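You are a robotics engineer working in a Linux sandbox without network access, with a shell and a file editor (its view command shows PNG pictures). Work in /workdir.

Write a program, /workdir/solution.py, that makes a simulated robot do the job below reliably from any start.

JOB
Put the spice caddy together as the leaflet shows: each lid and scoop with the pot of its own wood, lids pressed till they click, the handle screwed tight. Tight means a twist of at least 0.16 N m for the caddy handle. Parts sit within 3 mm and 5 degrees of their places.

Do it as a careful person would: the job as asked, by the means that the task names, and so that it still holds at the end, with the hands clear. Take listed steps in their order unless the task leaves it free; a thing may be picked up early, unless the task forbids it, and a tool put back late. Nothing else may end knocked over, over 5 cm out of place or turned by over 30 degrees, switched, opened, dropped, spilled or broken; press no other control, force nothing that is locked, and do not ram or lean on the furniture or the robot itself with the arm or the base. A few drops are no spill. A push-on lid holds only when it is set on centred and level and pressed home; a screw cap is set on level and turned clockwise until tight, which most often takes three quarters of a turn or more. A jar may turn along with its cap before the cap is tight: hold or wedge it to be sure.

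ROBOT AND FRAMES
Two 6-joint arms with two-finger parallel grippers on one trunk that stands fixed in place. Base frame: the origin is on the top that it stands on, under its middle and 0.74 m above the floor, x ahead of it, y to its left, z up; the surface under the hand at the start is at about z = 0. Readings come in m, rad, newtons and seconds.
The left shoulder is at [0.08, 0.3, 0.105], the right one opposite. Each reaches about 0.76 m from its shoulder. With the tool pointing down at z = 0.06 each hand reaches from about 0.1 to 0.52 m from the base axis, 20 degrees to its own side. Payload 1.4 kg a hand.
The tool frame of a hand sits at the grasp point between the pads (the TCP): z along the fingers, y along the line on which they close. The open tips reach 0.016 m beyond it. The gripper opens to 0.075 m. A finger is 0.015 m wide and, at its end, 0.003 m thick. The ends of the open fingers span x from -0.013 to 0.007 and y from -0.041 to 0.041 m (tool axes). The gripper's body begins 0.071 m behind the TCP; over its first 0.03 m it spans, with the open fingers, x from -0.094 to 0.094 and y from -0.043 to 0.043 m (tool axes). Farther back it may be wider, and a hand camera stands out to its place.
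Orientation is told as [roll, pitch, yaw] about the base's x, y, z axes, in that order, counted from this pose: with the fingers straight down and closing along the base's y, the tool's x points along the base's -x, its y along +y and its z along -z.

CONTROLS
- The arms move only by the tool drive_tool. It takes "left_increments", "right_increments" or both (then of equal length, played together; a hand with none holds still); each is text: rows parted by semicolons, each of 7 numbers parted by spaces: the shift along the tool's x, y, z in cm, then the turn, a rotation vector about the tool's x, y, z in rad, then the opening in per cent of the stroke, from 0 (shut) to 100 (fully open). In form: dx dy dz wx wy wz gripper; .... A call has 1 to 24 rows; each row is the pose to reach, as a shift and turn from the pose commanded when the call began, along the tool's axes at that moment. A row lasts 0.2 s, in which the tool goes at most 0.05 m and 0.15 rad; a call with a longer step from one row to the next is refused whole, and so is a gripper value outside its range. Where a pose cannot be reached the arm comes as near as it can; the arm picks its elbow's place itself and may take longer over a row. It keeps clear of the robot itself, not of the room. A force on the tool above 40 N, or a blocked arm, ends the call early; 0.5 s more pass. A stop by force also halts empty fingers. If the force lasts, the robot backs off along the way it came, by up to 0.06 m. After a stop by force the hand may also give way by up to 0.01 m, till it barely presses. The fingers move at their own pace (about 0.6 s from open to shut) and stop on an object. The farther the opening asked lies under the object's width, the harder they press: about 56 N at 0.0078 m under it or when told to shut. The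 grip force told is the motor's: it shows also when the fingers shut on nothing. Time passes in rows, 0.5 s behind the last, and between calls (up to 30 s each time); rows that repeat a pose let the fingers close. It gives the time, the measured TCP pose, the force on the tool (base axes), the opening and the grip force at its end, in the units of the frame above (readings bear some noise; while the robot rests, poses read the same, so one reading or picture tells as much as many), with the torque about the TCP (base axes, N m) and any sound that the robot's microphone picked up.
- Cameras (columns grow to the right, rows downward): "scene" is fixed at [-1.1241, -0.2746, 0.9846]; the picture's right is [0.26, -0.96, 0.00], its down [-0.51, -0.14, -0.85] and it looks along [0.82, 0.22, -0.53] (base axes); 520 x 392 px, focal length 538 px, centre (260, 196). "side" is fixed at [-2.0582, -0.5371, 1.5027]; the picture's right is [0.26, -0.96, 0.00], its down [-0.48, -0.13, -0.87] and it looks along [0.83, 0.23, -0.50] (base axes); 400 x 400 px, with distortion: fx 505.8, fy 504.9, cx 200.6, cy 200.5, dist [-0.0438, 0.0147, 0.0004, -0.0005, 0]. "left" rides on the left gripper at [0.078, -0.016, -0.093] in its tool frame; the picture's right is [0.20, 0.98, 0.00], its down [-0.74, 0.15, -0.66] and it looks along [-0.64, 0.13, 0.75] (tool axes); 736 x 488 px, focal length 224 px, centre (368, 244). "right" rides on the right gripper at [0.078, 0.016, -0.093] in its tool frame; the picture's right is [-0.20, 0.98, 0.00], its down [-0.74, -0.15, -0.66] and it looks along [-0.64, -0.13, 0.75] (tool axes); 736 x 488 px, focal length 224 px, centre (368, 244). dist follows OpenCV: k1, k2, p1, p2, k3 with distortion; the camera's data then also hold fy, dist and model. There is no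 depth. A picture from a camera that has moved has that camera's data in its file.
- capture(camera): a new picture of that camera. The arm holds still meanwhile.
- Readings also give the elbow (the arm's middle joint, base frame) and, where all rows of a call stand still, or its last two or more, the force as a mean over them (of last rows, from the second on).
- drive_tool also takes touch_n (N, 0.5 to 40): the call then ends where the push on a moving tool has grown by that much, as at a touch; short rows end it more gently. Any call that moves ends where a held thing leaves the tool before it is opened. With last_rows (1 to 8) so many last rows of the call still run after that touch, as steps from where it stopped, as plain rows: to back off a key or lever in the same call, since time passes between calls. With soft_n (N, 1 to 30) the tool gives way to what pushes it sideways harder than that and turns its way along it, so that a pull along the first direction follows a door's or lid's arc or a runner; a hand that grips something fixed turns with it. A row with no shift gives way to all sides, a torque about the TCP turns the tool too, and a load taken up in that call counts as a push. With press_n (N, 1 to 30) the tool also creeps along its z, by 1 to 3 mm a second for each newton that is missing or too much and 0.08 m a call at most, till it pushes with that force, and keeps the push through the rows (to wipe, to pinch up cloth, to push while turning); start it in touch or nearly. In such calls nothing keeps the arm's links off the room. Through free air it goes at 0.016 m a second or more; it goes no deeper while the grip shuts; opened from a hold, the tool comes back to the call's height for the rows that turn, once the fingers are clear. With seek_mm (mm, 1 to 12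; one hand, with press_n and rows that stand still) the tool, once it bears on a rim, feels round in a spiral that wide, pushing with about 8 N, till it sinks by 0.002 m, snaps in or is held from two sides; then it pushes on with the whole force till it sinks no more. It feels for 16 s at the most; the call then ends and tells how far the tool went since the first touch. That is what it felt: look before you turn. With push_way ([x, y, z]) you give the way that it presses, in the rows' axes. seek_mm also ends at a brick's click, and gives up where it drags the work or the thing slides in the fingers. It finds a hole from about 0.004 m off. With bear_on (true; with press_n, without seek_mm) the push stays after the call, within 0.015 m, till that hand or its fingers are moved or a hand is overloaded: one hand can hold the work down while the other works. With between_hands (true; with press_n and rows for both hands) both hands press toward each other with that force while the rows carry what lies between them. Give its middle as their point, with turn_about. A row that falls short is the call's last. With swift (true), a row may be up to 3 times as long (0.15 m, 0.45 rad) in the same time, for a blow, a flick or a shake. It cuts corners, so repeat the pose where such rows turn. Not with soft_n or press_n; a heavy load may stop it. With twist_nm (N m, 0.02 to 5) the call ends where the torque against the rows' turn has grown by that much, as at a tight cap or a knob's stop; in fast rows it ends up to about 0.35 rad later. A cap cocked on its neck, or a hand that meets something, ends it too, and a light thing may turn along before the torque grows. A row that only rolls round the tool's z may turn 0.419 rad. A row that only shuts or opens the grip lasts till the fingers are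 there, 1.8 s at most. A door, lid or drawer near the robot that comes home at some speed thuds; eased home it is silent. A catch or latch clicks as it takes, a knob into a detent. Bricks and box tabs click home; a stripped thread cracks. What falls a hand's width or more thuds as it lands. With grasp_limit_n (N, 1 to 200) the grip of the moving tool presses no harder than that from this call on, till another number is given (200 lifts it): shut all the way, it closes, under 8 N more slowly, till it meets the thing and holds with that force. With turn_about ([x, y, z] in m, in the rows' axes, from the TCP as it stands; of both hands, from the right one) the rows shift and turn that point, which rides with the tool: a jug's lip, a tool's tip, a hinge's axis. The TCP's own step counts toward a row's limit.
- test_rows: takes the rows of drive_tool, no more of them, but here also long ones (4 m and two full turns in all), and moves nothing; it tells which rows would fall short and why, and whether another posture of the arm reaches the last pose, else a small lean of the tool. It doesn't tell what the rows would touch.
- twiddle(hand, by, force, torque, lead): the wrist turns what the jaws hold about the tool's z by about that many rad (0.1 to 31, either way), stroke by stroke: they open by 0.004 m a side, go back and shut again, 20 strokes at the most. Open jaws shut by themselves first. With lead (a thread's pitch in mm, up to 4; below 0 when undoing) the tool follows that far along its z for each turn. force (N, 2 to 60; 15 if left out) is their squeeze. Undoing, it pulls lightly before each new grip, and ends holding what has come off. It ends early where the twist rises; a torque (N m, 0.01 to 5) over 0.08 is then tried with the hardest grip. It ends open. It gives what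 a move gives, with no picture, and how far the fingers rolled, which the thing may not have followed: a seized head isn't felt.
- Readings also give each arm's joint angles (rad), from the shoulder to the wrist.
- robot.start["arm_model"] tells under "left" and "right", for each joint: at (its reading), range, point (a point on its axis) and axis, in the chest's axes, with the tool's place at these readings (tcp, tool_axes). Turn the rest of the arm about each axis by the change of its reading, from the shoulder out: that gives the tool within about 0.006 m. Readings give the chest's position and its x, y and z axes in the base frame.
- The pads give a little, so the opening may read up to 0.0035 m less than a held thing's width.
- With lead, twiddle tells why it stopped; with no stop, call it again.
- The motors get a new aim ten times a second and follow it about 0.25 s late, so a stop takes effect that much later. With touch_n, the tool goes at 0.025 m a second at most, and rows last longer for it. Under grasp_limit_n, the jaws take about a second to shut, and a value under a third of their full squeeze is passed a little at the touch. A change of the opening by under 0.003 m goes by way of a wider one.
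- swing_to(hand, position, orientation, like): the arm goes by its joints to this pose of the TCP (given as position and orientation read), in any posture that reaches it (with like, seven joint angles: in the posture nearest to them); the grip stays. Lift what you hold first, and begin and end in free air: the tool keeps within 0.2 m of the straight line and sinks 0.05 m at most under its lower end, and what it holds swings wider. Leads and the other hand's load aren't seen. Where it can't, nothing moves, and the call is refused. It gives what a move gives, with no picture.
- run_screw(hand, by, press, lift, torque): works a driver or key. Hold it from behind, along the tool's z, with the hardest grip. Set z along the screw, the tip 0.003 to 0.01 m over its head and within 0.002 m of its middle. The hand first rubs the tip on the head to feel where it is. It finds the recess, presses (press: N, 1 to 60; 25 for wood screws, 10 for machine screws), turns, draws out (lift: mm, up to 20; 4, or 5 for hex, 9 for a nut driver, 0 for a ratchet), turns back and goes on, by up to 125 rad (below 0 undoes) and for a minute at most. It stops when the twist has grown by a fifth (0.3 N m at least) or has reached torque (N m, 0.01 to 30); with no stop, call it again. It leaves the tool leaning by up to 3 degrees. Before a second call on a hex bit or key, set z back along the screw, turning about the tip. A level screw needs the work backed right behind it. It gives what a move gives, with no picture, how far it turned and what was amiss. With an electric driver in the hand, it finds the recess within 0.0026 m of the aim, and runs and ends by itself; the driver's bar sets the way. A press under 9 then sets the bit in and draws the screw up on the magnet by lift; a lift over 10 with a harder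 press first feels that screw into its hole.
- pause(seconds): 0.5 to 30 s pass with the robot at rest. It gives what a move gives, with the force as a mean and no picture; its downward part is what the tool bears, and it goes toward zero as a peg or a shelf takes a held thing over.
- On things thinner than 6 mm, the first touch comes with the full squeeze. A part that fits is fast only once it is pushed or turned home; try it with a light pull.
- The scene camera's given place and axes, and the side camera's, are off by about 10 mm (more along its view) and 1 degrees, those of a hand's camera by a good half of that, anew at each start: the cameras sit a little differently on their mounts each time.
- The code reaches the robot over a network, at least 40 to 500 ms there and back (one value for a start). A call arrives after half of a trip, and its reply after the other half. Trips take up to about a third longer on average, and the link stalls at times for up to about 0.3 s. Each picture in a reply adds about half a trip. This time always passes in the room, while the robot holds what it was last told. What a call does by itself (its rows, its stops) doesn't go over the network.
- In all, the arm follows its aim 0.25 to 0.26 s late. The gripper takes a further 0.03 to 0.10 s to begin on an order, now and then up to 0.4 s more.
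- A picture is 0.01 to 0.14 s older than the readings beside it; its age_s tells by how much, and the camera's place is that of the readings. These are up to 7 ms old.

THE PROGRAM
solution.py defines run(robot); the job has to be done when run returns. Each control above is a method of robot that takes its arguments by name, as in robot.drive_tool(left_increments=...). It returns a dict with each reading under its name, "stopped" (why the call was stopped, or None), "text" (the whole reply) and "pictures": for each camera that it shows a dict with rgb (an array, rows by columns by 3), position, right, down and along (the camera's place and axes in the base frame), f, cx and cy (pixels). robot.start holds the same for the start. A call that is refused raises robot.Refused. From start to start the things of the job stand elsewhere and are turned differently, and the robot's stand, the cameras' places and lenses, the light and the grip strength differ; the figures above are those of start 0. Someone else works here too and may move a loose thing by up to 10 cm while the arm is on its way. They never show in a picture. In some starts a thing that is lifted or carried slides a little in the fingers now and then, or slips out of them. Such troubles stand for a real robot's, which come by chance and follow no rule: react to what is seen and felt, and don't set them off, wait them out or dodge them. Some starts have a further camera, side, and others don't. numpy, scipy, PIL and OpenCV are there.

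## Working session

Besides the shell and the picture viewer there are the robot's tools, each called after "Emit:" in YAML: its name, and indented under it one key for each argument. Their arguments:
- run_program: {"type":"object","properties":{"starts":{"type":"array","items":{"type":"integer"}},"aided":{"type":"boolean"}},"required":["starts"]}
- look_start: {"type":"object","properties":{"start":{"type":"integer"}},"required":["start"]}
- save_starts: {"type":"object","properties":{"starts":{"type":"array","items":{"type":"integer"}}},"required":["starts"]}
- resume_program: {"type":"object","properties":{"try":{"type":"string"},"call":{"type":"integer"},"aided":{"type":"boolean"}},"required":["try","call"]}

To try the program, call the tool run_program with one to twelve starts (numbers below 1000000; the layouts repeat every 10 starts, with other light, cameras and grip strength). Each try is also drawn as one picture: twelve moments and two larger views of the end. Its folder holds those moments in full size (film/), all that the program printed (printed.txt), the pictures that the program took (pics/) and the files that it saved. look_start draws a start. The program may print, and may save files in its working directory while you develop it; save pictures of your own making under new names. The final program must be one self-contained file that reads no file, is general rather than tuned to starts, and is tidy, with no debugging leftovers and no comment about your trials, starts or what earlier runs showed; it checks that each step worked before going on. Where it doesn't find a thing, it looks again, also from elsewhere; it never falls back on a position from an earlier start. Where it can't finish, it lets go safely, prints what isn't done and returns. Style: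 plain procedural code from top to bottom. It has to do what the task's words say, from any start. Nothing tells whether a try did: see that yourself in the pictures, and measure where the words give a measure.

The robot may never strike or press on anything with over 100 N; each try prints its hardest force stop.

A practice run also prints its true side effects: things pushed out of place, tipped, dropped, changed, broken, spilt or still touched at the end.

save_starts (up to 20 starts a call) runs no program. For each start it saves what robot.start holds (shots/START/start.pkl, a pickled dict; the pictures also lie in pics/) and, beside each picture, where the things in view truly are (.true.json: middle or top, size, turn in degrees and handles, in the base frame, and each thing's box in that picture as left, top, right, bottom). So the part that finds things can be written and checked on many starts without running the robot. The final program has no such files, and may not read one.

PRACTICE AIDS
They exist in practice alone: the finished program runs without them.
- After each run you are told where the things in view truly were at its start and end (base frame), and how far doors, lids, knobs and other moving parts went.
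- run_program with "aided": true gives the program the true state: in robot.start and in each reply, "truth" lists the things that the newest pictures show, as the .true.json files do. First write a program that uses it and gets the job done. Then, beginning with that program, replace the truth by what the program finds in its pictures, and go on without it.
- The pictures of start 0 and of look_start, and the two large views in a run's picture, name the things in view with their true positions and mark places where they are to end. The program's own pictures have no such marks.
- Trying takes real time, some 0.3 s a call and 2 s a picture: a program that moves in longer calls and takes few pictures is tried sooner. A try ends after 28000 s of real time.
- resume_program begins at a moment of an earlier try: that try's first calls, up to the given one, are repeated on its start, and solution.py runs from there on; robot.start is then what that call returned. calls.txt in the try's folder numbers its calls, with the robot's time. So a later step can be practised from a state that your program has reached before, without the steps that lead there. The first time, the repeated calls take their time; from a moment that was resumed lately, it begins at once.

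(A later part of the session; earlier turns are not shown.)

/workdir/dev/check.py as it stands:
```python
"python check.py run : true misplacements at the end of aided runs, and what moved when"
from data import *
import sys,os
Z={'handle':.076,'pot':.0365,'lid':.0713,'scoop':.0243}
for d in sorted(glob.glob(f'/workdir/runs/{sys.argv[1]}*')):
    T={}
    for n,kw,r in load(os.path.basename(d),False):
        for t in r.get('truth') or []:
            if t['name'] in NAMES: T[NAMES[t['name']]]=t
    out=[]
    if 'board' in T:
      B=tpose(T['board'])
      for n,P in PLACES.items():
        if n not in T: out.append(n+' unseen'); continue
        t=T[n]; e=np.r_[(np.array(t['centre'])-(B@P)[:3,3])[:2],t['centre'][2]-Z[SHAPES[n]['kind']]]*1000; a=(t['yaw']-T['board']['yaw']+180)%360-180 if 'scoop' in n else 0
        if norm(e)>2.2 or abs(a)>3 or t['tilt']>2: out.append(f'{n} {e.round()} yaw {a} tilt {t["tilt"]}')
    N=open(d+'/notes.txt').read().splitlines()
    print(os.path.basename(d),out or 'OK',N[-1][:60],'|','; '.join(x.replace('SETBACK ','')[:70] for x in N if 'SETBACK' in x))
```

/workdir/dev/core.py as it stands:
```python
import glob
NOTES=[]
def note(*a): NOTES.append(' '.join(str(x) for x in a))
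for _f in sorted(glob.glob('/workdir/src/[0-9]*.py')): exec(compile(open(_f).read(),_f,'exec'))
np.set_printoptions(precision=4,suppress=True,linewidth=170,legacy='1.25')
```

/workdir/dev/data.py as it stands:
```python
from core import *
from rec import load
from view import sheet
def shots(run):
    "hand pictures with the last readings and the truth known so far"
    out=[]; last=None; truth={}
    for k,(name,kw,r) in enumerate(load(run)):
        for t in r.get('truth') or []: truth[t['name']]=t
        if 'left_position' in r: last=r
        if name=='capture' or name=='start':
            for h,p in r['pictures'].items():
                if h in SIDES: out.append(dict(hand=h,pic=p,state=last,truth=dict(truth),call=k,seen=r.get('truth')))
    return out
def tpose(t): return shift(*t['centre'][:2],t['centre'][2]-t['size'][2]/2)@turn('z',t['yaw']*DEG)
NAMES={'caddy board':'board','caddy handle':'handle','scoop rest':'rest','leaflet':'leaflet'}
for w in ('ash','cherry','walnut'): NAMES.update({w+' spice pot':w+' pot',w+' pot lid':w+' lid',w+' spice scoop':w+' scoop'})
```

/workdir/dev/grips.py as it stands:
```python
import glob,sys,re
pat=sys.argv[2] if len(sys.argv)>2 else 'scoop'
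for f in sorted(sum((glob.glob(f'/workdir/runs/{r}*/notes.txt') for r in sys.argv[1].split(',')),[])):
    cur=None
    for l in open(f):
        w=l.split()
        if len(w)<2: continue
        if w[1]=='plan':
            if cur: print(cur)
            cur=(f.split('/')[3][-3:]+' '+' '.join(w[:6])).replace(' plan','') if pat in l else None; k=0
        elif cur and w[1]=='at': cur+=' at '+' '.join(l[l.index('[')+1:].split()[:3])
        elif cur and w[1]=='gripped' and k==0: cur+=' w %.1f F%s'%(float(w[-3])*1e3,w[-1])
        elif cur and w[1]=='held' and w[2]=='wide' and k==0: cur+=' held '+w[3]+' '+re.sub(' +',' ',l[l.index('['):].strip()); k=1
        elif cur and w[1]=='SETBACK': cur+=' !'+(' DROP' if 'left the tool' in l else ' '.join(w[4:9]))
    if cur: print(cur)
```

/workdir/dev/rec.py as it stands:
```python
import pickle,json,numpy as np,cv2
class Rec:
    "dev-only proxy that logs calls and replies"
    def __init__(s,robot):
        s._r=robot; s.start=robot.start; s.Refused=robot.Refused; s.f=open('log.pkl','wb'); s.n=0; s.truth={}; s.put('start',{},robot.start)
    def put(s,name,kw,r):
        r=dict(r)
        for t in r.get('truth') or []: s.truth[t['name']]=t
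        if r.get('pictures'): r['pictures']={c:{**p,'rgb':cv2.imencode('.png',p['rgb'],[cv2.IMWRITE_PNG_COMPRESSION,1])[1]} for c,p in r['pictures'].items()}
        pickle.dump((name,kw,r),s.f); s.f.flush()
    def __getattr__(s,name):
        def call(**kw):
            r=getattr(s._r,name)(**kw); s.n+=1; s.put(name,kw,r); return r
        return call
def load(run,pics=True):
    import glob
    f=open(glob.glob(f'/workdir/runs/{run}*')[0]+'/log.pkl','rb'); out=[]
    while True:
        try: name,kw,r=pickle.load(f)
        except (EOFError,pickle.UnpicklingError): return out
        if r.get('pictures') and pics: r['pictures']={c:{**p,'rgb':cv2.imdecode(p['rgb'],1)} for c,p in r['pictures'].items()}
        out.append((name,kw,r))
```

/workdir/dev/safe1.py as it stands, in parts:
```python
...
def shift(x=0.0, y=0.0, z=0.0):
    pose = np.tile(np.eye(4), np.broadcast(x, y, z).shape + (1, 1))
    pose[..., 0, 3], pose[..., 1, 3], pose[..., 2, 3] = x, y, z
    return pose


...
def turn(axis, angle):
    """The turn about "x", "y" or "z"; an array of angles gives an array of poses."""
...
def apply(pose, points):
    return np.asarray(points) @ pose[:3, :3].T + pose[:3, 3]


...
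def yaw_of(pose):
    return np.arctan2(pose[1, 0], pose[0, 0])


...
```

Emit:
run_program:
  starts: [70,71,72,73,74,75,76,77,78,79]
  aided: true

```text
start 70: the program ran to its end; ended at 954 s after 554 calls; force stops 0; side effects: none; picture: runs/024_start70/film.png
truly, at the start (base frame, m): caddy board middle [0.321, 0.187, 0.017], turned 35.0 degrees; ash spice pot middle [0.747, 0.225, 0.025], turned 57.0 degrees; ash spice scoop middle [0.139, -0.11, 0.021], turned 76.0 degrees; cherry spice pot middle [0.604, 0.258, 0.025], turned 50.0 degrees; cherry spice scoop middle [0.134, 0.094, 0.007], turned 5.0 degrees; walnut spice pot middle [0.513, 0.339, 0.025], turned -159.0 degrees; walnut spice scoop middle [0.248, -0.056, 0.014], turned -103.0 degrees; ash pot lid middle [0.301, -0.2, 0.016], turned -40.0 degrees; cherry pot lid middle [0.492, 0.119, 0.016], turned -145.0 degrees; walnut pot lid middle [-0.037, -0.131, 0.016], turned 59.0 degrees; caddy handle middle [0.778, 0.316, 0.056], turned 139.0 degrees; scoop rest middle [0.187, -0.065, 0.007], turned -131.0 degrees; leaflet middle [0.571, -0.075, 0.133], turned -134.0 degrees
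truly, at the end (base frame, m): caddy board middle [0.32, 0.187, 0.017], turned 35.0 degrees; ash spice pot middle [0.227, 0.179, 0.036], turned -28.0 degrees; ash spice scoop middle [0.288, 0.094, 0.024], turned 36.0 degrees; cherry spice pot middle [0.293, 0.225, 0.036], turned 11.0 degrees; cherry spice scoop middle [0.353, 0.14, 0.024], turned 35.0 degrees; walnut spice pot middle [0.358, 0.27, 0.036], turned -169.0 degrees; walnut spice scoop middle [0.418, 0.186, 0.024], turned 35.0 degrees; ash pot lid middle [0.227, 0.179, 0.071], turned 4.0 degrees; cherry pot lid middle [0.293, 0.225, 0.071], turned 170.0 degrees; walnut pot lid middle [0.358, 0.27, 0.071], turned -60.0 degrees; caddy handle middle [0.324, 0.181, 0.076], turned 130.0 degrees; scoop rest middle [0.187, -0.065, 0.007], turned -131.0 degrees; oiled scoop middle [-0.143, -0.413, 0.024], turned -45.0 degrees
Trying again: the cherry pot did not go into its place.
Trying again: the ash lid did not go into its place.
Trying again: the ash lid did not go into its place.
The caddy is put together.

start 71: the program ran to its end; ended at 905 s after 511 calls; force stops 0; side effects: none; picture: runs/024_start71/film.png
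truly, at the start (base frame, m): caddy board middle [0.357, 0.199, 0.017], turned -91.0 degrees; ash spice pot middle [0.333, 0.426, 0.025], turned 156.0 degrees; ash spice scoop middle [0.17, -0.025, 0.007], turned -119.0 degrees; cherry spice pot middle [0.16, 0.487, 0.025], turned -161.0 degrees; cherry spice scoop middle [0.285, -0.256, 0.007], turned 140.0 degrees; walnut spice pot middle [0.215, 0.631, 0.025], turned 115.0 degrees; walnut spice scoop middle [0.223, 0.132, 0.007], turned 122.0 degrees; ash pot lid middle [0.564, -0.063, 0.016], turned -101.0 degrees; cherry pot lid middle [0.384, 0.013, 0.016], turned 116.0 degrees; walnut pot lid middle [0.488, -0.27, 0.016], turned -142.0 degrees; caddy handle middle [0.385, 0.544, 0.056], turned -165.0 degrees; leaflet middle [0.571, 0.304, 0.133], turned -92.0 degrees; oiled scoop middle [0.341, -0.543, 0.024], turned 0.0 degrees; scoop rest middle [0.266, -0.08, 0.007], turned -90.0 degrees; oiled scoop middle [0.341, -0.634, 0.024], turned 0.0 degrees; oiled scoop rest middle [0.336, -0.635, 0.007], turned -90.0 degrees
truly, at the end (base frame, m): caddy board middle [0.357, 0.2, 0.017], turned -91.0 degrees; ash spice pot middle [0.405, 0.28, 0.036], turned 125.0 degrees; ash spice scoop middle [0.302, 0.281, 0.024], turned -90.0 degrees; cherry spice pot middle [0.404, 0.199, 0.036], turned -176.0 degrees; cherry spice scoop middle [0.3, 0.202, 0.024], turned -90.0 degrees; walnut spice pot middle [0.403, 0.12, 0.036], turned 25.0 degrees; walnut spice scoop middle [0.3, 0.121, 0.024], turned -91.0 degrees; ash pot lid middle [0.405, 0.28, 0.071], turned -72.0 degrees; cherry pot lid middle [0.404, 0.199, 0.071], turned -166.0 degrees; walnut pot lid middle [0.403, 0.12, 0.071], turned -98.0 degrees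; caddy handle middle [0.35, 0.2, 0.076], turned 154.0 degrees; oiled spoon middle [0.158, -0.531, 0.02], turned 0.0 degrees; oiled scoop middle [0.341, -0.543, 0.024], turned 0.0 degrees; oiled spoon middle [0.158, -0.6, 0.02], turned 0.0 degrees; oiled spoon rest middle [0.162, -0.635, 0.007], turned -90.0 degrees; scoop rest middle [0.266, -0.08, 0.007], turned -90.0 degrees
Trying again: the walnut lid cannot be put down as it is held.
Trying again: the walnut lid cannot be put down as it is held.
Trying again: the right arm was stopped: stopped in row 1 (right hand): the held thing left the tool; the commanded pose is now the measured one.
Trying again: the left arm was stopped: stopped in row 5 (left hand): the held thing left the tool; the commanded pose is now the measured one.
The caddy is put together.

start 72: the program ran to its end; ended at 900 s after 529 calls; force stops 0; side effects: none; picture: runs/024_start72/film.png
truly, at the start (base frame, m): caddy board middle [0.253, 0.122, 0.017], turned 153.0 degrees; ash spice pot middle [0.352, 0.512, 0.025], turned -99.0 degrees; ash spice scoop middle [0.185, -0.263, 0.007], turned 20.0 degrees; cherry spice pot middle [0.316, 0.341, 0.025], turned 3.0 degrees; cherry spice scoop middle [0.175, -0.204, 0.007], turned -178.0 degrees; walnut spice pot middle [0.452, 0.354, 0.025], turned -175.0 degrees; walnut spice scoop middle [0.492, -0.306, 0.007], turned -71.0 degrees; ash pot lid middle [0.348, -0.342, 0.016], turned 21.0 degrees; cherry pot lid middle [0.454, -0.044, 0.016], turned -133.0 degrees; walnut pot lid middle [0.447, -0.171, 0.016], turned 19.0 degrees; caddy handle middle [0.262, 0.48, 0.056], turned 7.0 degrees; scoop rest middle [0.293, -0.158, 0.007], turned -115.0 degrees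; leaflet middle [0.611, 0.113, 0.133], turned -89.0 degrees; oiled scoop middle [0.341, -0.643, 0.024], turned 0.0 degrees; oiled spoon middle [0.158, -0.631, 0.02], turned 0.0 degrees
truly, at the end (base frame, m): caddy board middle [0.26, 0.123, 0.017], turned 149.0 degrees; ash spice pot middle [0.304, 0.042, 0.036], turned -180.0 degrees; ash spice scoop middle [0.358, 0.132, 0.024], turned 149.0 degrees; cherry spice pot middle [0.236, 0.083, 0.036], turned -74.0 degrees; cherry spice scoop middle [0.289, 0.173, 0.024], turned 149.0 degrees; walnut spice pot middle [0.167, 0.124, 0.036], turned 123.0 degrees; walnut spice scoop middle [0.22, 0.213, 0.024], turned 149.0 degrees; ash pot lid middle [0.304, 0.042, 0.071], turned 99.0 degrees; cherry pot lid middle [0.236, 0.083, 0.071], turned -102.0 degrees; walnut pot lid middle [0.167, 0.124, 0.071], turned 79.0 degrees; caddy handle middle [0.264, 0.129, 0.076], turned -68.0 degrees; scoop rest middle [0.293, -0.158, 0.007], turned -115.0 degrees; oiled spoon middle [0.158, -0.631, 0.02], turned 0.0 degrees; oiled scoop middle [0.341, -0.643, 0.024], turned 0.0 degrees; oiled spoon middle [0.158, -0.7, 0.02], turned 0.0 degrees; oiled spoon rest middle [0.162, -0.735, 0.007], turned -90.0 degrees
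Trying again: the ash pot is not where it was.
Trying again: the cherry scoop does not sit in its place.
The caddy is put together.

start 73: the program ran to its end; ended at 756 s after 458 calls; force stops 0; side effects: none; picture: runs/024_start73/film.png
truly, at the start (base frame, m): caddy board middle [0.458, 0.194, 0.017], turned -68.0 degrees; ash spice pot middle [0.677, 0.343, 0.025], turned -96.0 degrees; ash spice scoop middle [0.222, -0.102, 0.007], turned 117.0 degrees; cherry spice pot middle [0.728, 0.218, 0.025], turned 29.0 degrees; cherry spice scoop middle [0.344, -0.03, 0.007], turned -28.0 degrees; walnut spice pot middle [0.473, 0.446, 0.025], turned 28.0 degrees; walnut spice scoop middle [0.248, 0.136, 0.007], turned -7.0 degrees; ash pot lid middle [-0.001, -0.125, 0.016], turned -52.0 degrees; cherry pot lid middle [0.098, 0.091, 0.016], turned -71.0 degrees; walnut pot lid middle [0.256, -0.188, 0.016], turned 132.0 degrees; caddy handle middle [0.591, 0.485, 0.056], turned -29.0 degrees; scoop rest middle [0.131, -0.032, 0.007], turned -135.0 degrees; leaflet middle [0.596, -0.038, 0.133], turned -135.0 degrees
truly, at the end (base frame, m): caddy board middle [0.459, 0.194, 0.017], turned -68.0 degrees; ash spice pot middle [0.473, 0.286, 0.036], turned -106.0 degrees; ash spice scoop middle [0.377, 0.247, 0.024], turned -70.0 degrees; cherry spice pot middle [0.502, 0.212, 0.036], turned 51.0 degrees; cherry spice scoop middle [0.406, 0.173, 0.024], turned -69.0 degrees; walnut spice pot middle [0.531, 0.137, 0.036], turned 5.0 degrees; walnut spice scoop middle [0.434, 0.1, 0.024], turned -69.0 degrees; ash pot lid middle [0.473, 0.286, 0.071], turned 128.0 degrees; cherry pot lid middle [0.502, 0.212, 0.071], turned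 34.0 degrees; walnut pot lid middle [0.531, 0.137, 0.071], turned -168.0 degrees; caddy handle middle [0.452, 0.192, 0.076], turned -62.0 degrees; scoop rest middle [0.131, -0.032, 0.007], turned -135.0 degrees; oiled scoop middle [-0.143, -0.413, 0.024], turned -45.0 degrees
The caddy is put together.

start 74: the program ran to its end; ended at 934 s after 576 calls; force stops 0; side effects: none; picture: runs/024_start74/film.png
truly, at the start (base frame, m): caddy board middle [0.378, 0.251, 0.017], turned -88.0 degrees; ash spice pot middle [0.379, 0.466, 0.025], turned 27.0 degrees; ash spice scoop middle [0.455, -0.253, 0.007], turned 118.0 degrees; cherry spice pot middle [0.529, 0.523, 0.025], turned -146.0 degrees; cherry spice scoop middle [0.213, 0.116, 0.007], turned 179.0 degrees; walnut spice pot middle [0.216, 0.24, 0.025], turned -170.0 degrees; walnut spice scoop middle [0.359, -0.176, 0.007], turned -99.0 degrees; ash pot lid middle [0.44, -0.147, 0.016], turned 146.0 degrees; cherry pot lid middle [0.424, 0.003, 0.016], turned -40.0 degrees; walnut pot lid middle [0.075, -0.082, 0.016], turned -30.0 degrees; caddy handle middle [0.254, 0.432, 0.056], turned 166.0 degrees; oiled scoop middle [0.341, -0.543, 0.024], turned 0.0 degrees; scoop rest middle [0.266, -0.08, 0.007], turned -90.0 degrees; oiled spoon middle [0.158, -0.531, 0.02], turned 0.0 degrees; oiled scoop middle [0.341, -0.634, 0.024], turned 0.0 degrees; oiled scoop rest middle [0.336, -0.635, 0.007], turned -90.0 degrees
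truly, at the end (base frame, m): caddy board middle [0.379, 0.253, 0.017], turned -89.0 degrees; ash spice pot middle [0.424, 0.334, 0.036], turned 12.0 degrees; ash spice scoop middle [0.321, 0.331, 0.024], turned -89.0 degrees; cherry spice pot middle [0.425, 0.253, 0.036], turned -115.0 degrees; cherry spice scoop middle [0.322, 0.253, 0.024], turned -89.0 degrees; walnut spice pot middle [0.426, 0.173, 0.036], turned 161.0 degrees; walnut spice scoop middle [0.323, 0.171, 0.024], turned -89.0 degrees; ash pot lid middle [0.424, 0.334, 0.071], turned -153.0 degrees; cherry pot lid middle [0.425, 0.253, 0.071], turned -40.0 degrees; walnut pot lid middle [0.426, 0.173, 0.071], turned -45.0 degrees; caddy handle middle [0.371, 0.253, 0.076], turned 121.0 degrees; oiled spoon middle [0.158, -0.531, 0.02], turned 0.0 degrees; oiled scoop middle [0.341, -0.543, 0.024], turned 0.0 degrees; oiled spoon middle [0.158, -0.6, 0.02], turned 0.0 degrees; oiled spoon rest middle [0.162, -0.635, 0.007], turned -90.0 degrees; scoop rest middle [0.266, -0.08, 0.007], turned -90.0 degrees
Trying again: the ash lid is not where it was.
Trying again: the cherry lid did not go into its place.
Trying again: the cherry scoop does not sit in its place.
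Trying again: the cherry scoop does not sit in its place.
Trying again: the walnut scoop does not sit in its place.
The caddy is put together.

start 75: the program ran to its end; ended at 809 s after 445 calls; force stops 0; side effects: none; picture: runs/024_start75/film.png
truly, at the start (base frame, m): caddy board middle [0.383, 0.206, 0.017], turned 102.0 degrees; ash spice pot middle [0.283, 0.549, 0.025], turned 169.0 degrees; ash spice scoop middle [0.416, -0.243, 0.007], turned -36.0 degrees; cherry spice pot middle [0.217, 0.422, 0.025], turned 103.0 degrees; cherry spice scoop middle [0.277, 0.016, 0.007], turned -167.0 degrees; walnut spice pot middle [0.506, 0.478, 0.025], turned -23.0 degrees; walnut spice scoop middle [0.197, -0.221, 0.007], turned 80.0 degrees; ash pot lid middle [0.162, -0.012, 0.016], turned -130.0 degrees; cherry pot lid middle [0.431, 0.002, 0.016], turned 93.0 degrees; walnut pot lid middle [0.423, -0.099, 0.016], turned 11.0 degrees; caddy handle middle [0.228, 0.314, 0.056], turned 77.0 degrees; scoop rest middle [0.321, -0.111, 0.007], turned -89.0 degrees; oiled scoop middle [0.341, -0.543, 0.024], turned 0.0 degrees; oiled spoon middle [0.158, -0.531, 0.02], turned 0.0 degrees; oiled scoop middle [0.341, -0.634, 0.024], turned 0.0 degrees; oiled scoop rest middle [0.336, -0.635, 0.007], turned -90.0 degrees
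truly, at the end (base frame, m): caddy board middle [0.384, 0.205, 0.017], turned 101.0 degrees; ash spice pot middle [0.354, 0.118, 0.036], turned 120.0 degrees; ash spice scoop middle [0.456, 0.137, 0.024], turned 101.0 degrees; cherry spice pot middle [0.339, 0.195, 0.036], turned -49.0 degrees; cherry spice scoop middle [0.44, 0.217, 0.024], turned 102.0 degrees; walnut spice pot middle [0.323, 0.274, 0.036], turned -13.0 degrees; walnut spice scoop middle [0.425, 0.295, 0.024], turned 102.0 degrees; ash pot lid middle [0.354, 0.118, 0.071], turned -85.0 degrees; cherry pot lid middle [0.339, 0.195, 0.071], turned 138.0 degrees; walnut pot lid middle [0.323, 0.274, 0.071], turned 55.0 degrees; caddy handle middle [0.391, 0.206, 0.076], turned 28.0 degrees; oiled spoon middle [0.158, -0.531, 0.02], turned 0.0 degrees; oiled scoop middle [0.341, -0.543, 0.024], turned 0.0 degrees; oiled spoon middle [0.158, -0.6, 0.02], turned 0.0 degrees; scoop rest middle [0.321, -0.111, 0.007], turned -89.0 degrees; oiled spoon rest middle [0.162, -0.635, 0.007], turned -90.0 degrees
Trying again: the ash pot did not go into its place.
The caddy is put together.

start 76: the program ran to its end; ended at 915 s after 486 calls; force stops 0; side effects: none; picture: runs/024_start76/film.png
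truly, at the start (base frame, m): caddy board middle [0.266, 0.211, 0.017], turned -21.0 degrees; ash spice pot middle [0.307, 0.491, 0.025], turned 151.0 degrees; ash spice scoop middle [0.12, -0.046, 0.007], turned -8.0 degrees; cherry spice pot middle [0.398, 0.544, 0.025], turned -101.0 degrees; cherry spice scoop middle [0.142, -0.127, 0.007], turned -164.0 degrees; walnut spice pot middle [0.277, 0.393, 0.025], turned -106.0 degrees; walnut spice scoop middle [0.195, 0.023, 0.007], turned 48.0 degrees; ash pot lid middle [0.335, -0.315, 0.016], turned -18.0 degrees; cherry pot lid middle [0.358, -0.152, 0.016], turned -47.0 degrees; walnut pot lid middle [0.475, -0.152, 0.016], turned 1.0 degrees; caddy handle middle [0.164, 0.492, 0.056], turned -53.0 degrees; leaflet middle [0.531, 0.139, 0.133], turned -89.0 degrees; scoop rest middle [0.226, -0.11, 0.007], turned -85.0 degrees; oiled scoop middle [0.291, -0.593, 0.024], turned 0.0 degrees; oiled spoon middle [0.108, -0.581, 0.02], turned 0.0 degrees; oiled scoop middle [0.291, -0.684, 0.024], turned 0.0 degrees
truly, at the end (base frame, m): caddy board middle [0.268, 0.214, 0.017], turned -22.0 degrees; ash spice pot middle [0.211, 0.286, 0.036], turned 144.0 degrees; ash spice scoop middle [0.173, 0.191, 0.024], turned -22.0 degrees; cherry spice pot middle [0.285, 0.257, 0.036], turned -2.0 degrees; cherry spice scoop middle [0.247, 0.161, 0.024], turned -21.0 degrees; walnut spice pot middle [0.36, 0.227, 0.036], turned -144.0 degrees; walnut spice scoop middle [0.322, 0.131, 0.024], turned -22.0 degrees; ash pot lid middle [0.211, 0.286, 0.071], turned 178.0 degrees; cherry pot lid middle [0.285, 0.257, 0.071], turned -60.0 degrees; walnut pot lid middle [0.36, 0.227, 0.071], turned 75.0 degrees; caddy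 handle middle [0.265, 0.207, 0.076], turned -129.0 degrees; oiled scoop middle [0.291, -0.593, 0.024], turned 0.0 degrees; oiled spoon middle [0.108, -0.581, 0.02], turned 0.0 degrees; scoop rest middle [0.226, -0.11, 0.007], turned -85.0 degrees; oiled spoon middle [0.108, -0.65, 0.02], turned 0.0 degrees; oiled scoop middle [0.291, -0.684, 0.024], turned 0.0 degrees
Trying again: the walnut scoop is not to be found.
The caddy is put together.

start 77: the program ran to its end; ended at 995 s after 496 calls; force stops 0; side effects: none; picture: runs/024_start77/film.png
truly, at the start (base frame, m): caddy board middle [0.332, 0.231, 0.017], turned -93.0 degrees; ash spice pot middle [0.352, 0.689, 0.025], turned 32.0 degrees; ash spice scoop middle [0.493, -0.194, 0.007], turned -43.0 degrees; cherry spice pot middle [0.454, 0.43, 0.025], turned 52.0 degrees; cherry spice scoop middle [0.186, 0.035, 0.007], turned -180.0 degrees; walnut spice pot middle [0.261, 0.423, 0.025], turned -1.0 degrees; walnut spice scoop middle [0.197, -0.181, 0.007], turned -165.0 degrees; ash pot lid middle [0.572, -0.058, 0.016], turned -165.0 degrees; cherry pot lid middle [0.189, 0.098, 0.016], turned 176.0 degrees; walnut pot lid middle [0.378, 0.027, 0.016], turned -66.0 degrees; caddy handle middle [0.162, 0.234, 0.056], turned 94.0 degrees; leaflet middle [0.607, 0.248, 0.133], turned -91.0 degrees; oiled scoop middle [0.341, -0.543, 0.024], turned 0.0 degrees; scoop rest middle [0.266, -0.08, 0.007], turned -90.0 degrees; oiled spoon middle [0.158, -0.531, 0.02], turned 0.0 degrees; oiled scoop middle [0.341, -0.634, 0.024], turned 0.0 degrees
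truly, at the end (base frame, m): caddy board middle [0.332, 0.233, 0.017], turned -93.0 degrees; ash spice pot middle [0.383, 0.311, 0.036], turned -16.0 degrees; ash spice scoop middle [0.279, 0.314, 0.024], turned -93.0 degrees; cherry spice pot middle [0.379, 0.231, 0.036], turned -176.0 degrees; cherry spice scoop middle [0.276, 0.235, 0.024], turned -91.0 degrees; walnut spice pot middle [0.374, 0.15, 0.036], turned -65.0 degrees; walnut spice scoop middle [0.27, 0.155, 0.024], turned -94.0 degrees; ash pot lid middle [0.383, 0.311, 0.071], turned -134.0 degrees; cherry pot lid middle [0.379, 0.231, 0.071], turned -94.0 degrees; walnut pot lid middle [0.374, 0.15, 0.071], turned -50.0 degrees; caddy handle middle [0.325, 0.233, 0.076], turned 79.0 degrees; oiled spoon middle [0.158, -0.531, 0.02], turned 0.0 degrees; oiled scoop middle [0.341, -0.543, 0.024], turned 0.0 degrees; oiled spoon middle [0.158, -0.6, 0.02], turned 0.0 degrees; oiled spoon rest middle [0.162, -0.635, 0.007], turned -90.0 degrees; oiled scoop middle [0.341, -0.634, 0.024], turned 0.0 degrees
Trying again: the ash lid did not go into its place.
Trying again: the walnut lid did not go into its place.
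Trying again: the walnut lid did not go into its place.
The caddy is put together.

start 78: the program ran to its end; ended at 952 s after 482 calls; force stops 0; side effects: none; picture: runs/024_start78/film.png
truly, at the start (base frame, m): caddy board middle [0.392, 0.144, 0.017], turned -142.0 degrees; ash spice pot middle [0.679, 0.351, 0.025], turned -57.0 degrees; ash spice scoop middle [0.319, -0.067, 0.007], turned 55.0 degrees; cherry spice pot middle [0.39, 0.386, 0.025], turned 97.0 degrees; cherry spice scoop middle [0.26, -0.212, 0.007], turned 39.0 degrees; walnut spice pot middle [0.573, 0.259, 0.025], turned 167.0 degrees; walnut spice scoop middle [0.092, -0.112, 0.017], turned 153.0 degrees; ash pot lid middle [0.039, 0.144, 0.016], turned -108.0 degrees; cherry pot lid middle [0.228, -0.09, 0.016], turned -136.0 degrees; walnut pot lid middle [0.263, 0.259, 0.016], turned -83.0 degrees; caddy handle middle [0.518, 0.5, 0.056], turned -124.0 degrees; scoop rest middle [0.12, -0.055, 0.007], turned -150.0 degrees; leaflet middle [0.547, -0.066, 0.133], turned -129.0 degrees
truly, at the end (base frame, m): caddy board middle [0.392, 0.142, 0.017], turned -142.0 degrees; ash spice pot middle [0.484, 0.154, 0.036], turned -94.0 degrees; ash spice scoop middle [0.421, 0.234, 0.024], turned -141.0 degrees; cherry spice pot middle [0.421, 0.106, 0.036], turned 44.0 degrees; cherry spice scoop middle [0.357, 0.188, 0.024], turned -142.0 degrees; walnut spice pot middle [0.358, 0.056, 0.036], turned 129.0 degrees; walnut spice scoop middle [0.294, 0.139, 0.024], turned -142.0 degrees; ash pot lid middle [0.484, 0.154, 0.071], turned -78.0 degrees; cherry pot lid middle [0.421, 0.106, 0.071], turned -91.0 degrees; walnut pot lid middle [0.358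, 0.056, 0.071], turned -113.0 degrees; caddy handle middle [0.388, 0.148, 0.076], turned -177.0 degrees; scoop rest middle [0.12, -0.055, 0.007], turned -150.0 degrees; oiled scoop middle [-0.143, -0.413, 0.024], turned -45.0 degrees; leaflet middle [0.547, -0.066, 0.133], turned -129.0 degrees
Trying again: the ash lid is not where it was.
The caddy is put together.

start 79: the program ran to its end; ended at 799 s after 480 calls; force stops 0; side effects: none; picture: runs/024_start79/film.png
truly, at the start (base frame, m): caddy board middle [0.239, 0.179, 0.017], turned 94.0 degrees; ash spice pot middle [0.221, 0.443, 0.025], turned 81.0 degrees; ash spice scoop middle [0.423, -0.329, 0.007], turned -162.0 degrees; cherry spice pot middle [0.548, 0.397, 0.025], turned -94.0 degrees; cherry spice scoop middle [0.312, -0.328, 0.007], turned 12.0 degrees; walnut spice pot middle [0.419, 0.33, 0.025], turned -78.0 degrees; walnut spice scoop middle [0.186, -0.15, 0.007], turned 18.0 degrees; ash pot lid middle [0.156, -0.033, 0.016], turned 167.0 degrees; cherry pot lid middle [0.414, 0.082, 0.016], turned 12.0 degrees; walnut pot lid middle [0.337, -0.129, 0.016], turned 95.0 degrees; caddy handle middle [0.492, 0.473, 0.056], turned 19.0 degrees; scoop rest middle [0.266, -0.18, 0.007], turned -90.0 degrees; oiled scoop middle [0.341, -0.643, 0.024], turned 0.0 degrees; oiled spoon middle [0.158, -0.631, 0.02], turned 0.0 degrees; leaflet middle [0.6, 0.079, 0.133], turned -92.0 degrees
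truly, at the end (base frame, m): caddy board middle [0.238, 0.177, 0.017], turned 94.0 degrees; ash spice pot middle [0.197, 0.094, 0.036], turned -19.0 degrees; ash spice scoop middle [0.3, 0.1, 0.024], turned 95.0 degrees; cherry spice pot middle [0.192, 0.174, 0.036], turned -120.0 degrees; cherry spice scoop middle [0.296, 0.181, 0.024], turned 95.0 degrees; walnut spice pot middle [0.186, 0.253, 0.036], turned -59.0 degrees; walnut spice scoop middle [0.289, 0.26, 0.024], turned 94.0 degrees; ash pot lid middle [0.197, 0.094, 0.071], turned -177.0 degrees; cherry pot lid middle [0.192, 0.174, 0.071], turned 12.0 degrees; walnut pot lid middle [0.186, 0.253, 0.071], turned 171.0 degrees; caddy handle middle [0.245, 0.178, 0.076], turned -38.0 degrees; scoop rest middle [0.266, -0.18, 0.007], turned -90.0 degrees; oiled spoon middle [0.158, -0.631, 0.02], turned 0.0 degrees; oiled scoop middle [0.341, -0.643, 0.024], turned 0.0 degrees; oiled spoon middle [0.158, -0.7, 0.02], turned 0.0 degrees; oiled spoon rest middle [0.162, -0.735, 0.007], turned -90.0 degrees
Trying again: the ash scoop is not where it was.
The caddy is put together.
```

```bash
cd /workdir/dev; export OMP_NUM_THREADS=1; python check.py 024
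```

```text
024_start70 OK 554 END 928 112 | 251 the cherry pot did not go into its place; 319 the ash lid did not go into its place; 334 the ash lid did not go into its place
024_start71 OK 511 END 801 82 | 322 the walnut lid cannot be put down as it is held; 325 the walnut lid cannot be put down as it is held; 397 the right arm was stopped: stopped in row 1 (right hand): the held; 475 the left arm was stopped: stopped in row 5 (left hand): the held t
024_start72 OK 529 END 826 88 | 184 the ash pot is not where it was; 498 the cherry scoop does not sit in its place
024_start73 ['walnut scoop [-2.  2. -0.] yaw -1.0 tilt 0'] 458 END 795 91 | 
024_start74 OK 576 END 871 85 | 273 the ash lid is not where it was; 320 the cherry lid did not go into its place; 457 the cherry scoop does not sit in its place; 488 the cherry scoop does not sit in its place; 544 the walnut scoop does not sit in its place
024_start75 OK 445 END 793 85 | 197 the ash pot did not go into its place
024_start76 OK 486 END 911 112 | 434 the walnut scoop is not to be found
024_start77 OK 496 END 870 80 | 274 the ash lid did not go into its place; 361 the walnut lid did not go into its place; 372 the walnut lid did not go into its place
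024_start78 ['ash scoop [ 1. -3. -0.] yaw 1.0 tilt 0'] 482 END 977 139 | 247 the ash lid is not where it was
024_start79 OK 480 END 775 83 | 348 the ash scoop is not where it was
```

```bash
cd /workdir/dev; export OMP_NUM_THREADS=1; python grips.py 024; cat > acc.py <<'E'
"python acc.py run : true scoop errors in the board's frame (board refined from all parts) against what the program measured"
from data import *
import sys,os,re
from scipy.optimize import least_squares
for d in sorted(glob.glob(f'/workdir/runs/{sys.argv[1]}*')):
    T={}
    for n,kw,r in load(os.path.basename(d),False):
        for t in r.get('truth') or []:
            if t['name'] in NAMES: T[NAMES[t['name']]]=t
    b=T['board']; x0=np.r_[b['centre'][:2],b['yaw']*DEG]; Bp=lambda x:shift(x[0],x[1])@turn('z',x[2])
    f=lambda x:np.r_[(x-x0)/[.3e-3,.3e-3,.29*DEG],np.concatenate([((Bp(x)@PLACES[n])[:2,3]-T[n]['centre'][:2])/(.35e-3 if n=='handle' else .55e-3) for n in PLACES if 'scoop' not in n and 'lid' not in n])]
    B=Bp(least_squares(f,x0).x); N=open(d+'/notes.txt').read(); o=[]
    for n in PLACES:
        if 'scoop' in n:
            e=apply(inv(B@PLACES[n]),T[n]['centre'])[:2]*1e3; m=re.findall(f'placed {n} \[(.*)\]',N)
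            m=np.array(m[-1].split(),float) if m else np.zeros(6)
            o.append('%4.1f %4.1f %2d (%4.1f %4.1f %4.1f)'%(*e,round((T[n]['yaw']-yaw_of(B)/DEG+180)%360-180),m[0],m[1],m[5]))
    print(d[-3:],' | '.join(o))
E
python acc.py 024
```

```text
t70 431 ash scoop left 27 at 0. -0.1 -0.8 w 27.8 F56.2 held 0.89 [-0.9 -0. -0.3 0.3 0.8 -0.2]
t70 477 cherry scoop left 15 at -0.1 -0.6 0.7 w 27.9 F56.2 held 0.93 [ 0.2 0.1 -0.3 -0.7 0.1 -0.8]
t70 506 walnut scoop right 4 at -0.1 -1.6 -0.8 w 14.7 F56.1 held 0.88 [ 0.7 -0.7 1.4 -1.9 0.3 -0.2]
t70 525 walnut scoop left 15 at 0.1 -0.8 0.2 w 27.6 F56.5 held 0.86 [-1.2 0.2 1.3 -0.8 2.3 -1. ]
t71 362 ash scoop left 38 at 0.2 -0.1 -1. w 17.0 F54.9 held 0.82 [-0.5 -0. 0.7 0.5 0.9 -0. ]
t71 386 cherry scoop right 4 at 0.4 0.5 -0.7 w 14.3 F54.9 ! DROP
t71 402 cherry scoop right 5 at 0. -0.1 -1.2 w 13.7 F55.2 held 0.92 [ 0. -0.5 0.9 -1.8 0.4 0.4]
t71 420 cherry scoop left 14 at -0. 0. 1.3 w 28.2 F55.3 held 0.99 [-0.2 0.1 0.1 -2. 0.2 -1.1]
t71 446 walnut scoop left 4 at 0.6 -0.7 0.4 w 14.8 F54.9 held 0.88 [ 0.1 0.3 1.1 3. 0.7 -0.7]
t71 464 walnut scoop left 15 at -0.1 0. 0.4 w 27.8 F54.5 ! DROP
t71 480 walnut scoop left 16 at 0.4 -0.2 -0.4 w 28.0 F55.1 held 0.84 [-0.5 0.1 0.7 1. -0.1 0.4]
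t72 349 ash scoop right 13 at -1. 0.1 -0.1 w 27.9 F49.8 held 0.9 [-0.6 -0.1 0.1 1.1 -0.9 0.7]
t72 367 ash scoop left 27 at -0.4 0.4 -1.1 w 27.5 F50.2 held 0.88 [ 1.1 0.2 0.8 0.6 -0.1 0.6]
t72 393 cherry scoop right 2 at -0. 0.3 -0.7 w 15.5 F50.2 held 0.88 [ 1.1 -0.1 0.9 -0.6 -2.8 0.4]
t72 433 walnut scoop right 4 at 0.4 0.4 -1.2 w 15.2 F50.2 held 0.85 [ 0.9 -0.8 0.9 -0. 0.3 -0.2]
t72 452 walnut scoop left 4 at -0.3 0.3 -0.2 w 15.2 F50.1 held 0.92 [ 1.4 0.6 0.7 -0.2 0.1 0.5] !scoop does not sit in
t72 498 cherry scoop left 48 at 0.3 0.2 -1.2 w 17.2 F49.3 held 0.86 [-1.5 0.3 1. 2.3 4.1 -1.1]
t73 349 ash scoop right 4 at 0.5 0.4 -0.3 w 14.3 F56.3 held 0.92 [-1.4 0.4 0.5 -0.6 0. 1.5]
t73 369 ash scoop left 38 at 2.5 -0.5 1.6 w 17.2 F56.2 held 0.64 [ 0.7 -1.1 0.4 -0.1 -0.3 -1.2]
t73 395 cherry scoop left 16 at 0.1 -0.6 -1.7 w 27.6 F55.6 held 0.86 [-0.2 0.3 0.6 -1. -0.1 -1. ]
t73 427 walnut scoop left 16 at 0. -0.6 0.4 w 27.9 F55.7 held 0.83 [-0.1 0. 0.7 -1.2 0.1 -0.7]
t74 373 ash scoop right 4 at 0.1 0. 0.5 w 15.6 F59.9 held 0.96 [ 0.3 -0.1 1.2 -0.4 0.5 -0.8]
t74 392 ash scoop left 26 at 0. -0.5 -0.9 w 27.7 F60.4 held 0.92 [-1.4 -0.4 0.1 0.4 0.1 1.3]
t74 426 cherry scoop left 14 at -1.2 -1.3 1.2 w 27.6 F60.1 held 0.94 [-0.7 -0.2 0.4 -3.4 0.8 -1.2] !scoop does not sit in
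t74 457 cherry scoop left 14 at 0.2 0.7 0.7 w 28.0 F60.3 held 0.9 [-0.4 -0.1 1.8 2.7 1.5 1.4] !scoop does not sit in
t74 488 cherry scoop left 14 at 0.3 0.2 -0.4 w 27.9 F60.0 held 0.83 [ 0.3 0. -0.2 0.6 -0.2 0.4]
t74 512 walnut scoop right 28 at -0. -0.6 1.4 w 27.8 F59.5 held 0.85 [-1.1 -0. 0.4 0.1 0.2 0.7] !scoop does not sit in
t74 544 walnut scoop left 15 at 0.1 0.1 -2.7 w 27.8 F59.7 held 0.85 [ 0.2 -0.3 -0.3 1.4 0.7 1.4]
t75 340 ash scoop right 15 at -0.2 0.2 -2.3 w 27.6 F55.4 held 0.94 [-0.2 -0.2 -0.3 0.2 -1.1 0.1]
t75 359 ash scoop left 27 at -0.3 0.3 -1.7 w 27.7 F56.1 held 0.9 [ 0.5 -0.1 0.8 -1.5 0.4 -1.1]
t75 385 cherry scoop left 14 at -0.6 -0.8 1. w 28.0 F56.0 held 0.96 [-1.1 -0.2 0.1 -2.3 -0.7 -0.6]
t75 411 walnut scoop left 28 at -2.5 0.4 -5.1 w 27.6 F55.3 held 0.85 [-1.3 0.1 0.5 -1.7 1.8 -1.9]
t76 358 ash scoop right 27 at 0.2 0.5 -0.5 w 27.7 F56.6 held 0.86 [-1.6 0. -0.6 -1.3 0.4 -0.9]
t76 388 cherry scoop right 3 at 0.9 -0.7 0.5 w 15.4 F56.7 held 0.86 [ 1.9 -0.9 1.7 0. -0.1 -2.5] !scoop is not to be
t76 456 walnut scoop left 15 at 0.4 -0.3 -1.6 w 27.5 F57.1 held 0.96 [-0.6 -0.3 -0. 0.1 -0.4 0.8]
t77 391 ash scoop right 16 at -1.2 1. -2.1 w 27.8 F54.1 held 0.85 [ 0.6 -0.7 1. 2.6 -0. 3.1]
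t77 410 ash scoop left 26 at -0.9 0.1 -0.3 w 27.7 F54.3 held 0.89 [-0.6 0. -0. 0. 0.3 -0.5]
t77 437 cherry scoop left 3 at -0.7 -0.1 0.1 w 15.0 F54.1 held 0.86 [-1.1 0.5 1.1 0.5 6.1 0.1]
t77 461 walnut scoop right 28 at 0.2 -0.4 0.5 w 27.5 F54.0 held 0.84 [ 0. 0.6 0. 0. -0.1 -0.1]
t78 366 ash scoop left 27 at -1.2 -0.1 -5.3 w 27.7 F60.7 held 0.85 [ 3.9 -0.3 -7.4 -0. -19.3 -0.3]
t78 399 cherry scoop right 16 at -0.6 0.6 -0.6 w 27.5 F59.6 held 0.85 [-0.7 -0.5 -0.4 -0.1 -0.5 1. ]
t78 418 cherry scoop left 3 at -0.7 0.1 -0.4 w 14.7 F60.1 held 0.84 [-0.4 0.4 0.6 1.6 1.3 0.1]
t78 451 walnut scoop right 6 at -0.4 0.3 0.2 w 15.2 F60.0 held 0.89 [ 0.9 0.1 0.4 -1.3 1. 1. ]
t79 345 ash scoop right 4 !scoop is not where it
t79 352 ash scoop right 5 at -0.9 0.7 -0.7 w 14.1 F53.0 held 0.88 [-0.4 -0.4 0.8 -1.3 0.5 0.1]
t79 370 ash scoop left 27 at 0.7 -0.1 -0.4 w 27.7 F52.8 held 0.89 [-1.1 -0.4 -0.6 0.8 0.1 0.5]
t79 404 cherry scoop right 15 at -0.7 0.1 -1.1 w 28.2 F52.6 held 0.98 [-0. 0.3 0.4 -0.4 -0.2 -1.8]
t79 423 cherry scoop left 14 at -0.4 -0.1 1.1 w 27.9 F53.5 held 0.92 [ 0.4 -0.2 -0.2 -1.4 -0.3 0.3]
t79 449 walnut scoop left 15 at -0. -0.7 -1.3 w 27.7 F52.9 held 0.85 [ 0.3 0.1 -0.3 -1.5 -0.1 -0.8]
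t70  0.7 -0.3  1 ( 0.6  0.2  0.6) |  0.3  0.0  0 ( 0.5 -0.2  0.4) | -0.0  0.4  0 (-0.3  0.4 -0.3)
t71 -0.2  1.1  1 (-0.1  0.6  0.8) | -1.2  0.2  1 (-1.3 -0.2  1.0) | -0.2  1.3  0 ( 0.9  1.1  0.3)
t72  0.7 -0.9  0 (-0.4 -1.4  0.3) |  1.0 -0.5  0 ( 0.6 -0.2  0.8) |  0.7  0.9  0 ( 0.4  0.3 -0.2)
t73  0.9  0.8 -2 ( 0.2  0.1 -1.7) |  0.3  0.5 -1 ( 0.3  0.1 -0.1) | -1.5 -0.5 -1 (-0.7 -0.3  0.4)
t74  1.2  0.9  0 ( 0.4  0.7  0.5) | -0.8  0.8  0 (-0.7  0.6 -0.2) |  1.2  0.7  0 ( 0.6  0.7 -0.1)
t75 -0.4  0.0  0 (-0.6 -0.6  0.2) |  1.2  0.2  1 ( 0.5 -0.8  0.9) |  0.6 -0.2  1 (-0.4 -0.3 -0.1)
t76  0.4  1.0  0 ( 0.4  0.9  0.4) |  0.2  0.7  1 (-0.1 -0.1  0.9) |  1.0  0.8  0 ( 1.4  0.2  0.6)
t77  1.9  0.1  0 ( 0.7 -0.7 -0.3) |  0.9  1.3  2 ( 0.4  0.5  2.2) |  1.1 -0.5 -1 ( 0.2 -0.7 -0.6)
t78  0.8  2.6  1 (-1.0  1.6  1.1) | -0.4 -0.4  0 (-1.6 -0.6  0.3) | -0.6 -0.5  0 (-0.5 -1.1 -0.2)
t79 -1.3  1.0  1 (-1.7  0.3  0.7) | -0.2 -0.7  1 (-0.4 -0.9  0.4) | -0.9  0.7  0 (-1.2  0.2  0.5)/workdir/dev/acc.py:15: SyntaxWarning: invalid escape sequence '\['
  e=apply(inv(B@PLACES[n]),T[n]['centre'])[:2]*1e3; m=re.findall(f'placed {n} \[(.*)\]',N)
```

```bash
cd /workdir/runs/024_start71; grep -v "  see\|placed\|turned" notes.txt | awk '$1>=311 && $1<=335 || $1>=393 && $1<=402 || $1>=471&&$1<=478' | cut -c1-170; grep "held wide" notes.txt | head -12
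```

```text
311 drive l 16  miss [-0.4 -1.5  2.2] F [1.6, -0.3, 1.1] 0.0255  
311 travel right 2 [  5.  16. 101.  35.  92.   3.]
312 drive r 11  miss [-2.9  0.8  2.5] F [-1.6, -0.8, 0.4] 0.038  
314 drive r 7  miss [-0.1 -0.5 -2.9] F [-2.0, -0.6, -0.1] 0.038  
315 drive r 6  miss [ 1.4 -0.1  1.5] F [-1.8, -0.1, -0.1] 0.038  
317 drive r 6  miss [ 0.7 -1.5 -1.6] F [-2.4, -0.8, -0.8] 0.038  
318 drive r 5  miss [ 0.2 -0.8  1.9] F [-0.1, 0.0, -0.1] 0.038  
318 at grasp [-1.7 -0.7 -2.2  0.6  1.1  0.2]
319 drive r 1  miss [ 0.  -0.1 -0.2] F [-1.6, -0.7, 0.2] 0.0172  
319 gripped walnut lid 0.0172 0.0184 54.9
320 drive r 5  miss [-1.  -0.9 -7.8] F [0.8, 0.2, -2.2] 0.0172  
320 lift [-0.31, -0.14, -1.88]
321 drive r 5  miss [-0.6 -0.7  0.8] F [-1.0, -0.1, -1.7] 0.0172  
322    held tight 0.99 69 [-0.2 -0.1  0.2 -0.2  0.3  0. ]
322    held wide 0.99 69 [-0.3 -0.4  0.2 -0.2  0.5  0. ]
322 SETBACK the walnut lid cannot be put down as it is held
322 STEP walnut lid
323 drive r 2  miss [-0.1 -1.   0.2] F [1.9, -0.4, -0.6] 0.0172  
324 drive r 5  miss [-0.4  1.1 -0.6] F [-0.4, -0.2, -1.4] 0.0172  
324 lift [-0.12, -0.16, -1.74]
325 drive r 8  miss [-0.4 -0.2  1.3] F [-1.1, -1.2, -2.1] 0.0172  
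325 STEP walnut lid
325 SETBACK the walnut lid cannot be put down as it is held
325 STEP walnut lid
326 drive r 2  miss [-0.1  1.1  0.8] F [-2.4, -0.3, -1.6] 0.0172  
326 STEP walnut lid
326 travel right 2 [ 35.  11. 110.  31.  93.   3.]
327 drive r 9  miss [-0.8  1.5  0.9] F [2.6, 1.8, 0.3] 0.0172  
328    held tight 0.99 69 [-0. -0.  0. -0.  0. -0.]
329 drive r 10  miss [1.5 0.5 3.4] F [-0.4, 0.6, 3.6] 0.0172  
329 lowered [ 1.6 -0.4 -0.5 -0.1 -0.1 -0.4]
330 drive r 2  miss [-0.4  0.8  0.3] F [0.3, 0.0, -0.3] 0.0172  
331 drive r 1  miss [ 0.5 -0.7  0. ] F [0.1, 0.0, -0.4] 0.0255  
332 drive r 5  miss [ 1.5  1.1 -1.1] F [-0.2, -0.3, -1.7] 0.0255  
332 lift [0.5, 0.39, -1.74]
333 drive r 5  miss [-0.7  0.1  1.7] F [0.6, 0.0, -1.6] 0.0255  
333 STEP walnut lid
333 plan walnut lid left 6 direct 1.3 1.3 0.1 0.5
333 travel right 2 [-20. -17. 102.  85.  90.   0.]
334 drive r 14  miss [-0.8  3.9  3.3] F [0.6, 1.4, -0.8] 0.0255  
334 travel left 2 [51. 41. 59. 59. 92.  7.]
393 drive r 7  miss [ 1.4  0.5 -0.1] F [0.0, 1.2, 1.0] 0.0354  
394 drive r 6  miss [0.1 0.6 0.7] F [0.1, 0.0, 1.6] 0.0354  
394 at grasp [ 0.4  0.5 -0.7  0.1 -0.2 -0. ]
395 drive r 1  miss [-0.2 -0.1 -0.5] F [-0.4, 0.4, 2.1] 0.0143  
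395 gripped cherry scoop 0.0143 0.015 54.9
396 drive r 5  miss [-0.5 -1.2 -3. ] F [0.3, 0.8, -1.0] 0.0  
396 lift [-0.12, 0.34, -1.78]
397 drive r 5  miss [  0.1  -1.  -24.5] F [0.7, -0.3, 0.5] 0.0 stopped in row 1 (right hand): the held thing left the tool; the commanded pose is now the measured one 
397 SETBACK the right arm was stopped: stopped in row 1 (right hand): the held thing left the tool; the commanded pose is now the measured one
397 STEP cherry scoop
398 drive r 2  miss [-1.  -0.4 -1.5] F [0.9, 0.4, 1.5] 0.0  
399 drive r 5  miss [-2.7 -0.2 -5.9] F [-0.7, 0.4, -1.8] 0.0  
399 lift [-0.32, 0.39, -1.7]
400 drive r 14  miss [-0.3 -0.5  1.9] F [-1.2, 1.1, -0.8] 0.0  
400 STEP cherry scoop
400 travel right 2 [ 11. -12.  99.  83.  90.  -2.]
401 drive r 10  miss [ 0.1 -0.8 -0.9] F [1.4, -1.3, 0.8] 0.0748  
402 found cherry scoop 0.82 0.27
402 plan cherry scoop right 5 [14.  4.] 6.7 5.3 0.5 0.8
402 travel right 2 [  7.  -5. 122.  57.  97.  45.]
471 drive l 7  miss [ 0.2 -0.3  0.4] F [0.6, -0.6, 1.2] 0.0497  
472 drive l 7  miss [ 0.2  0.  -0.4] F [-0.2, 0.8, 1.1] 0.0497  
472 at grasp [-0.1  0.   0.4 -0.4 -0.5 -0.1]
473 drive l 1  miss [-0.1  0.5 -1.4] F [0.1, 0.6, 0.7] 0.0278  
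473 gripped walnut scoop 0.0278 0.03 54.5
474 drive l 5  miss [-0.8  2.1 -0.8] F [0.9, 0.3, -0.7] 0.0278  
474 lift [0.75, 0.31, -2.12]
475 drive l 5  miss [ 0.3 -0.1 -0.4] F [0.4, -0.1, -0.7] 0.0 stopped in row 5 (left hand): the held thing left the tool; the commanded pose is now the measured one 
475 SETBACK the left arm was stopped: stopped in row 5 (left hand): the held thing left the tool; the commanded pose is now the measured one
475 STEP walnut scoop
476 drive l 2  miss [ 0.1 -0.  -0.1] F [0.2, 0.4, 0.9] 0.0  
477 drive l 5  miss [-0.8  2.4 -4. ] F [-1.3, 0.5, -1.2] 0.0  
477 lift [0.02, 0.34, -1.89]
478 drive l 11  miss [ 0.8 -0.6 -0.1] F [0.4, 1.0, -1.7] 0.0  
478 STEP walnut scoop
478 travel left 2 [ 79.  -6. 106.  78.  90.   2.]
36    held wide 0.99 94 [-0.   1.  -0.4  0.2  0.4 -0.1]
185    held wide 0.97 122 [ 0.2 -0.  -0.2 -0.3  0.1 -0. ]
209    held wide 0.9 111 [ 0.   0.5  0.6  1.8 -0.4  0.6]
233    held wide 0.95 120 [-0.   0.   0.2  0.4 -0.2 -0.1]
257    held wide 0.93 65 [ 0.4 -0.3 -0.1 -0.1  0.8 -0. ]
287    held wide 1.0 56 [ 0.  -0.3  0.7 -0.2  1.3 -0.1]
322    held wide 0.99 69 [-0.3 -0.4  0.2 -0.2  0.5  0. ]
346    held wide 0.98 62 [ 0.1  0.3 -0.2  0.7  0.4  0. ]
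373    held wide 0.82 47 [-0.5 -0.   0.7  0.5  0.9 -0. ]
375    held wide 0.73 42 [-0.4  0.   0.3  0.7  0.2  0.1]
378    held wide 0.64 36 [-0.5  0.1  0.5  0.7  0.4 -0.1]
413    held wide 0.92 97 [ 0.  -0.5  0.9 -1.8  0.4  0.4]
```

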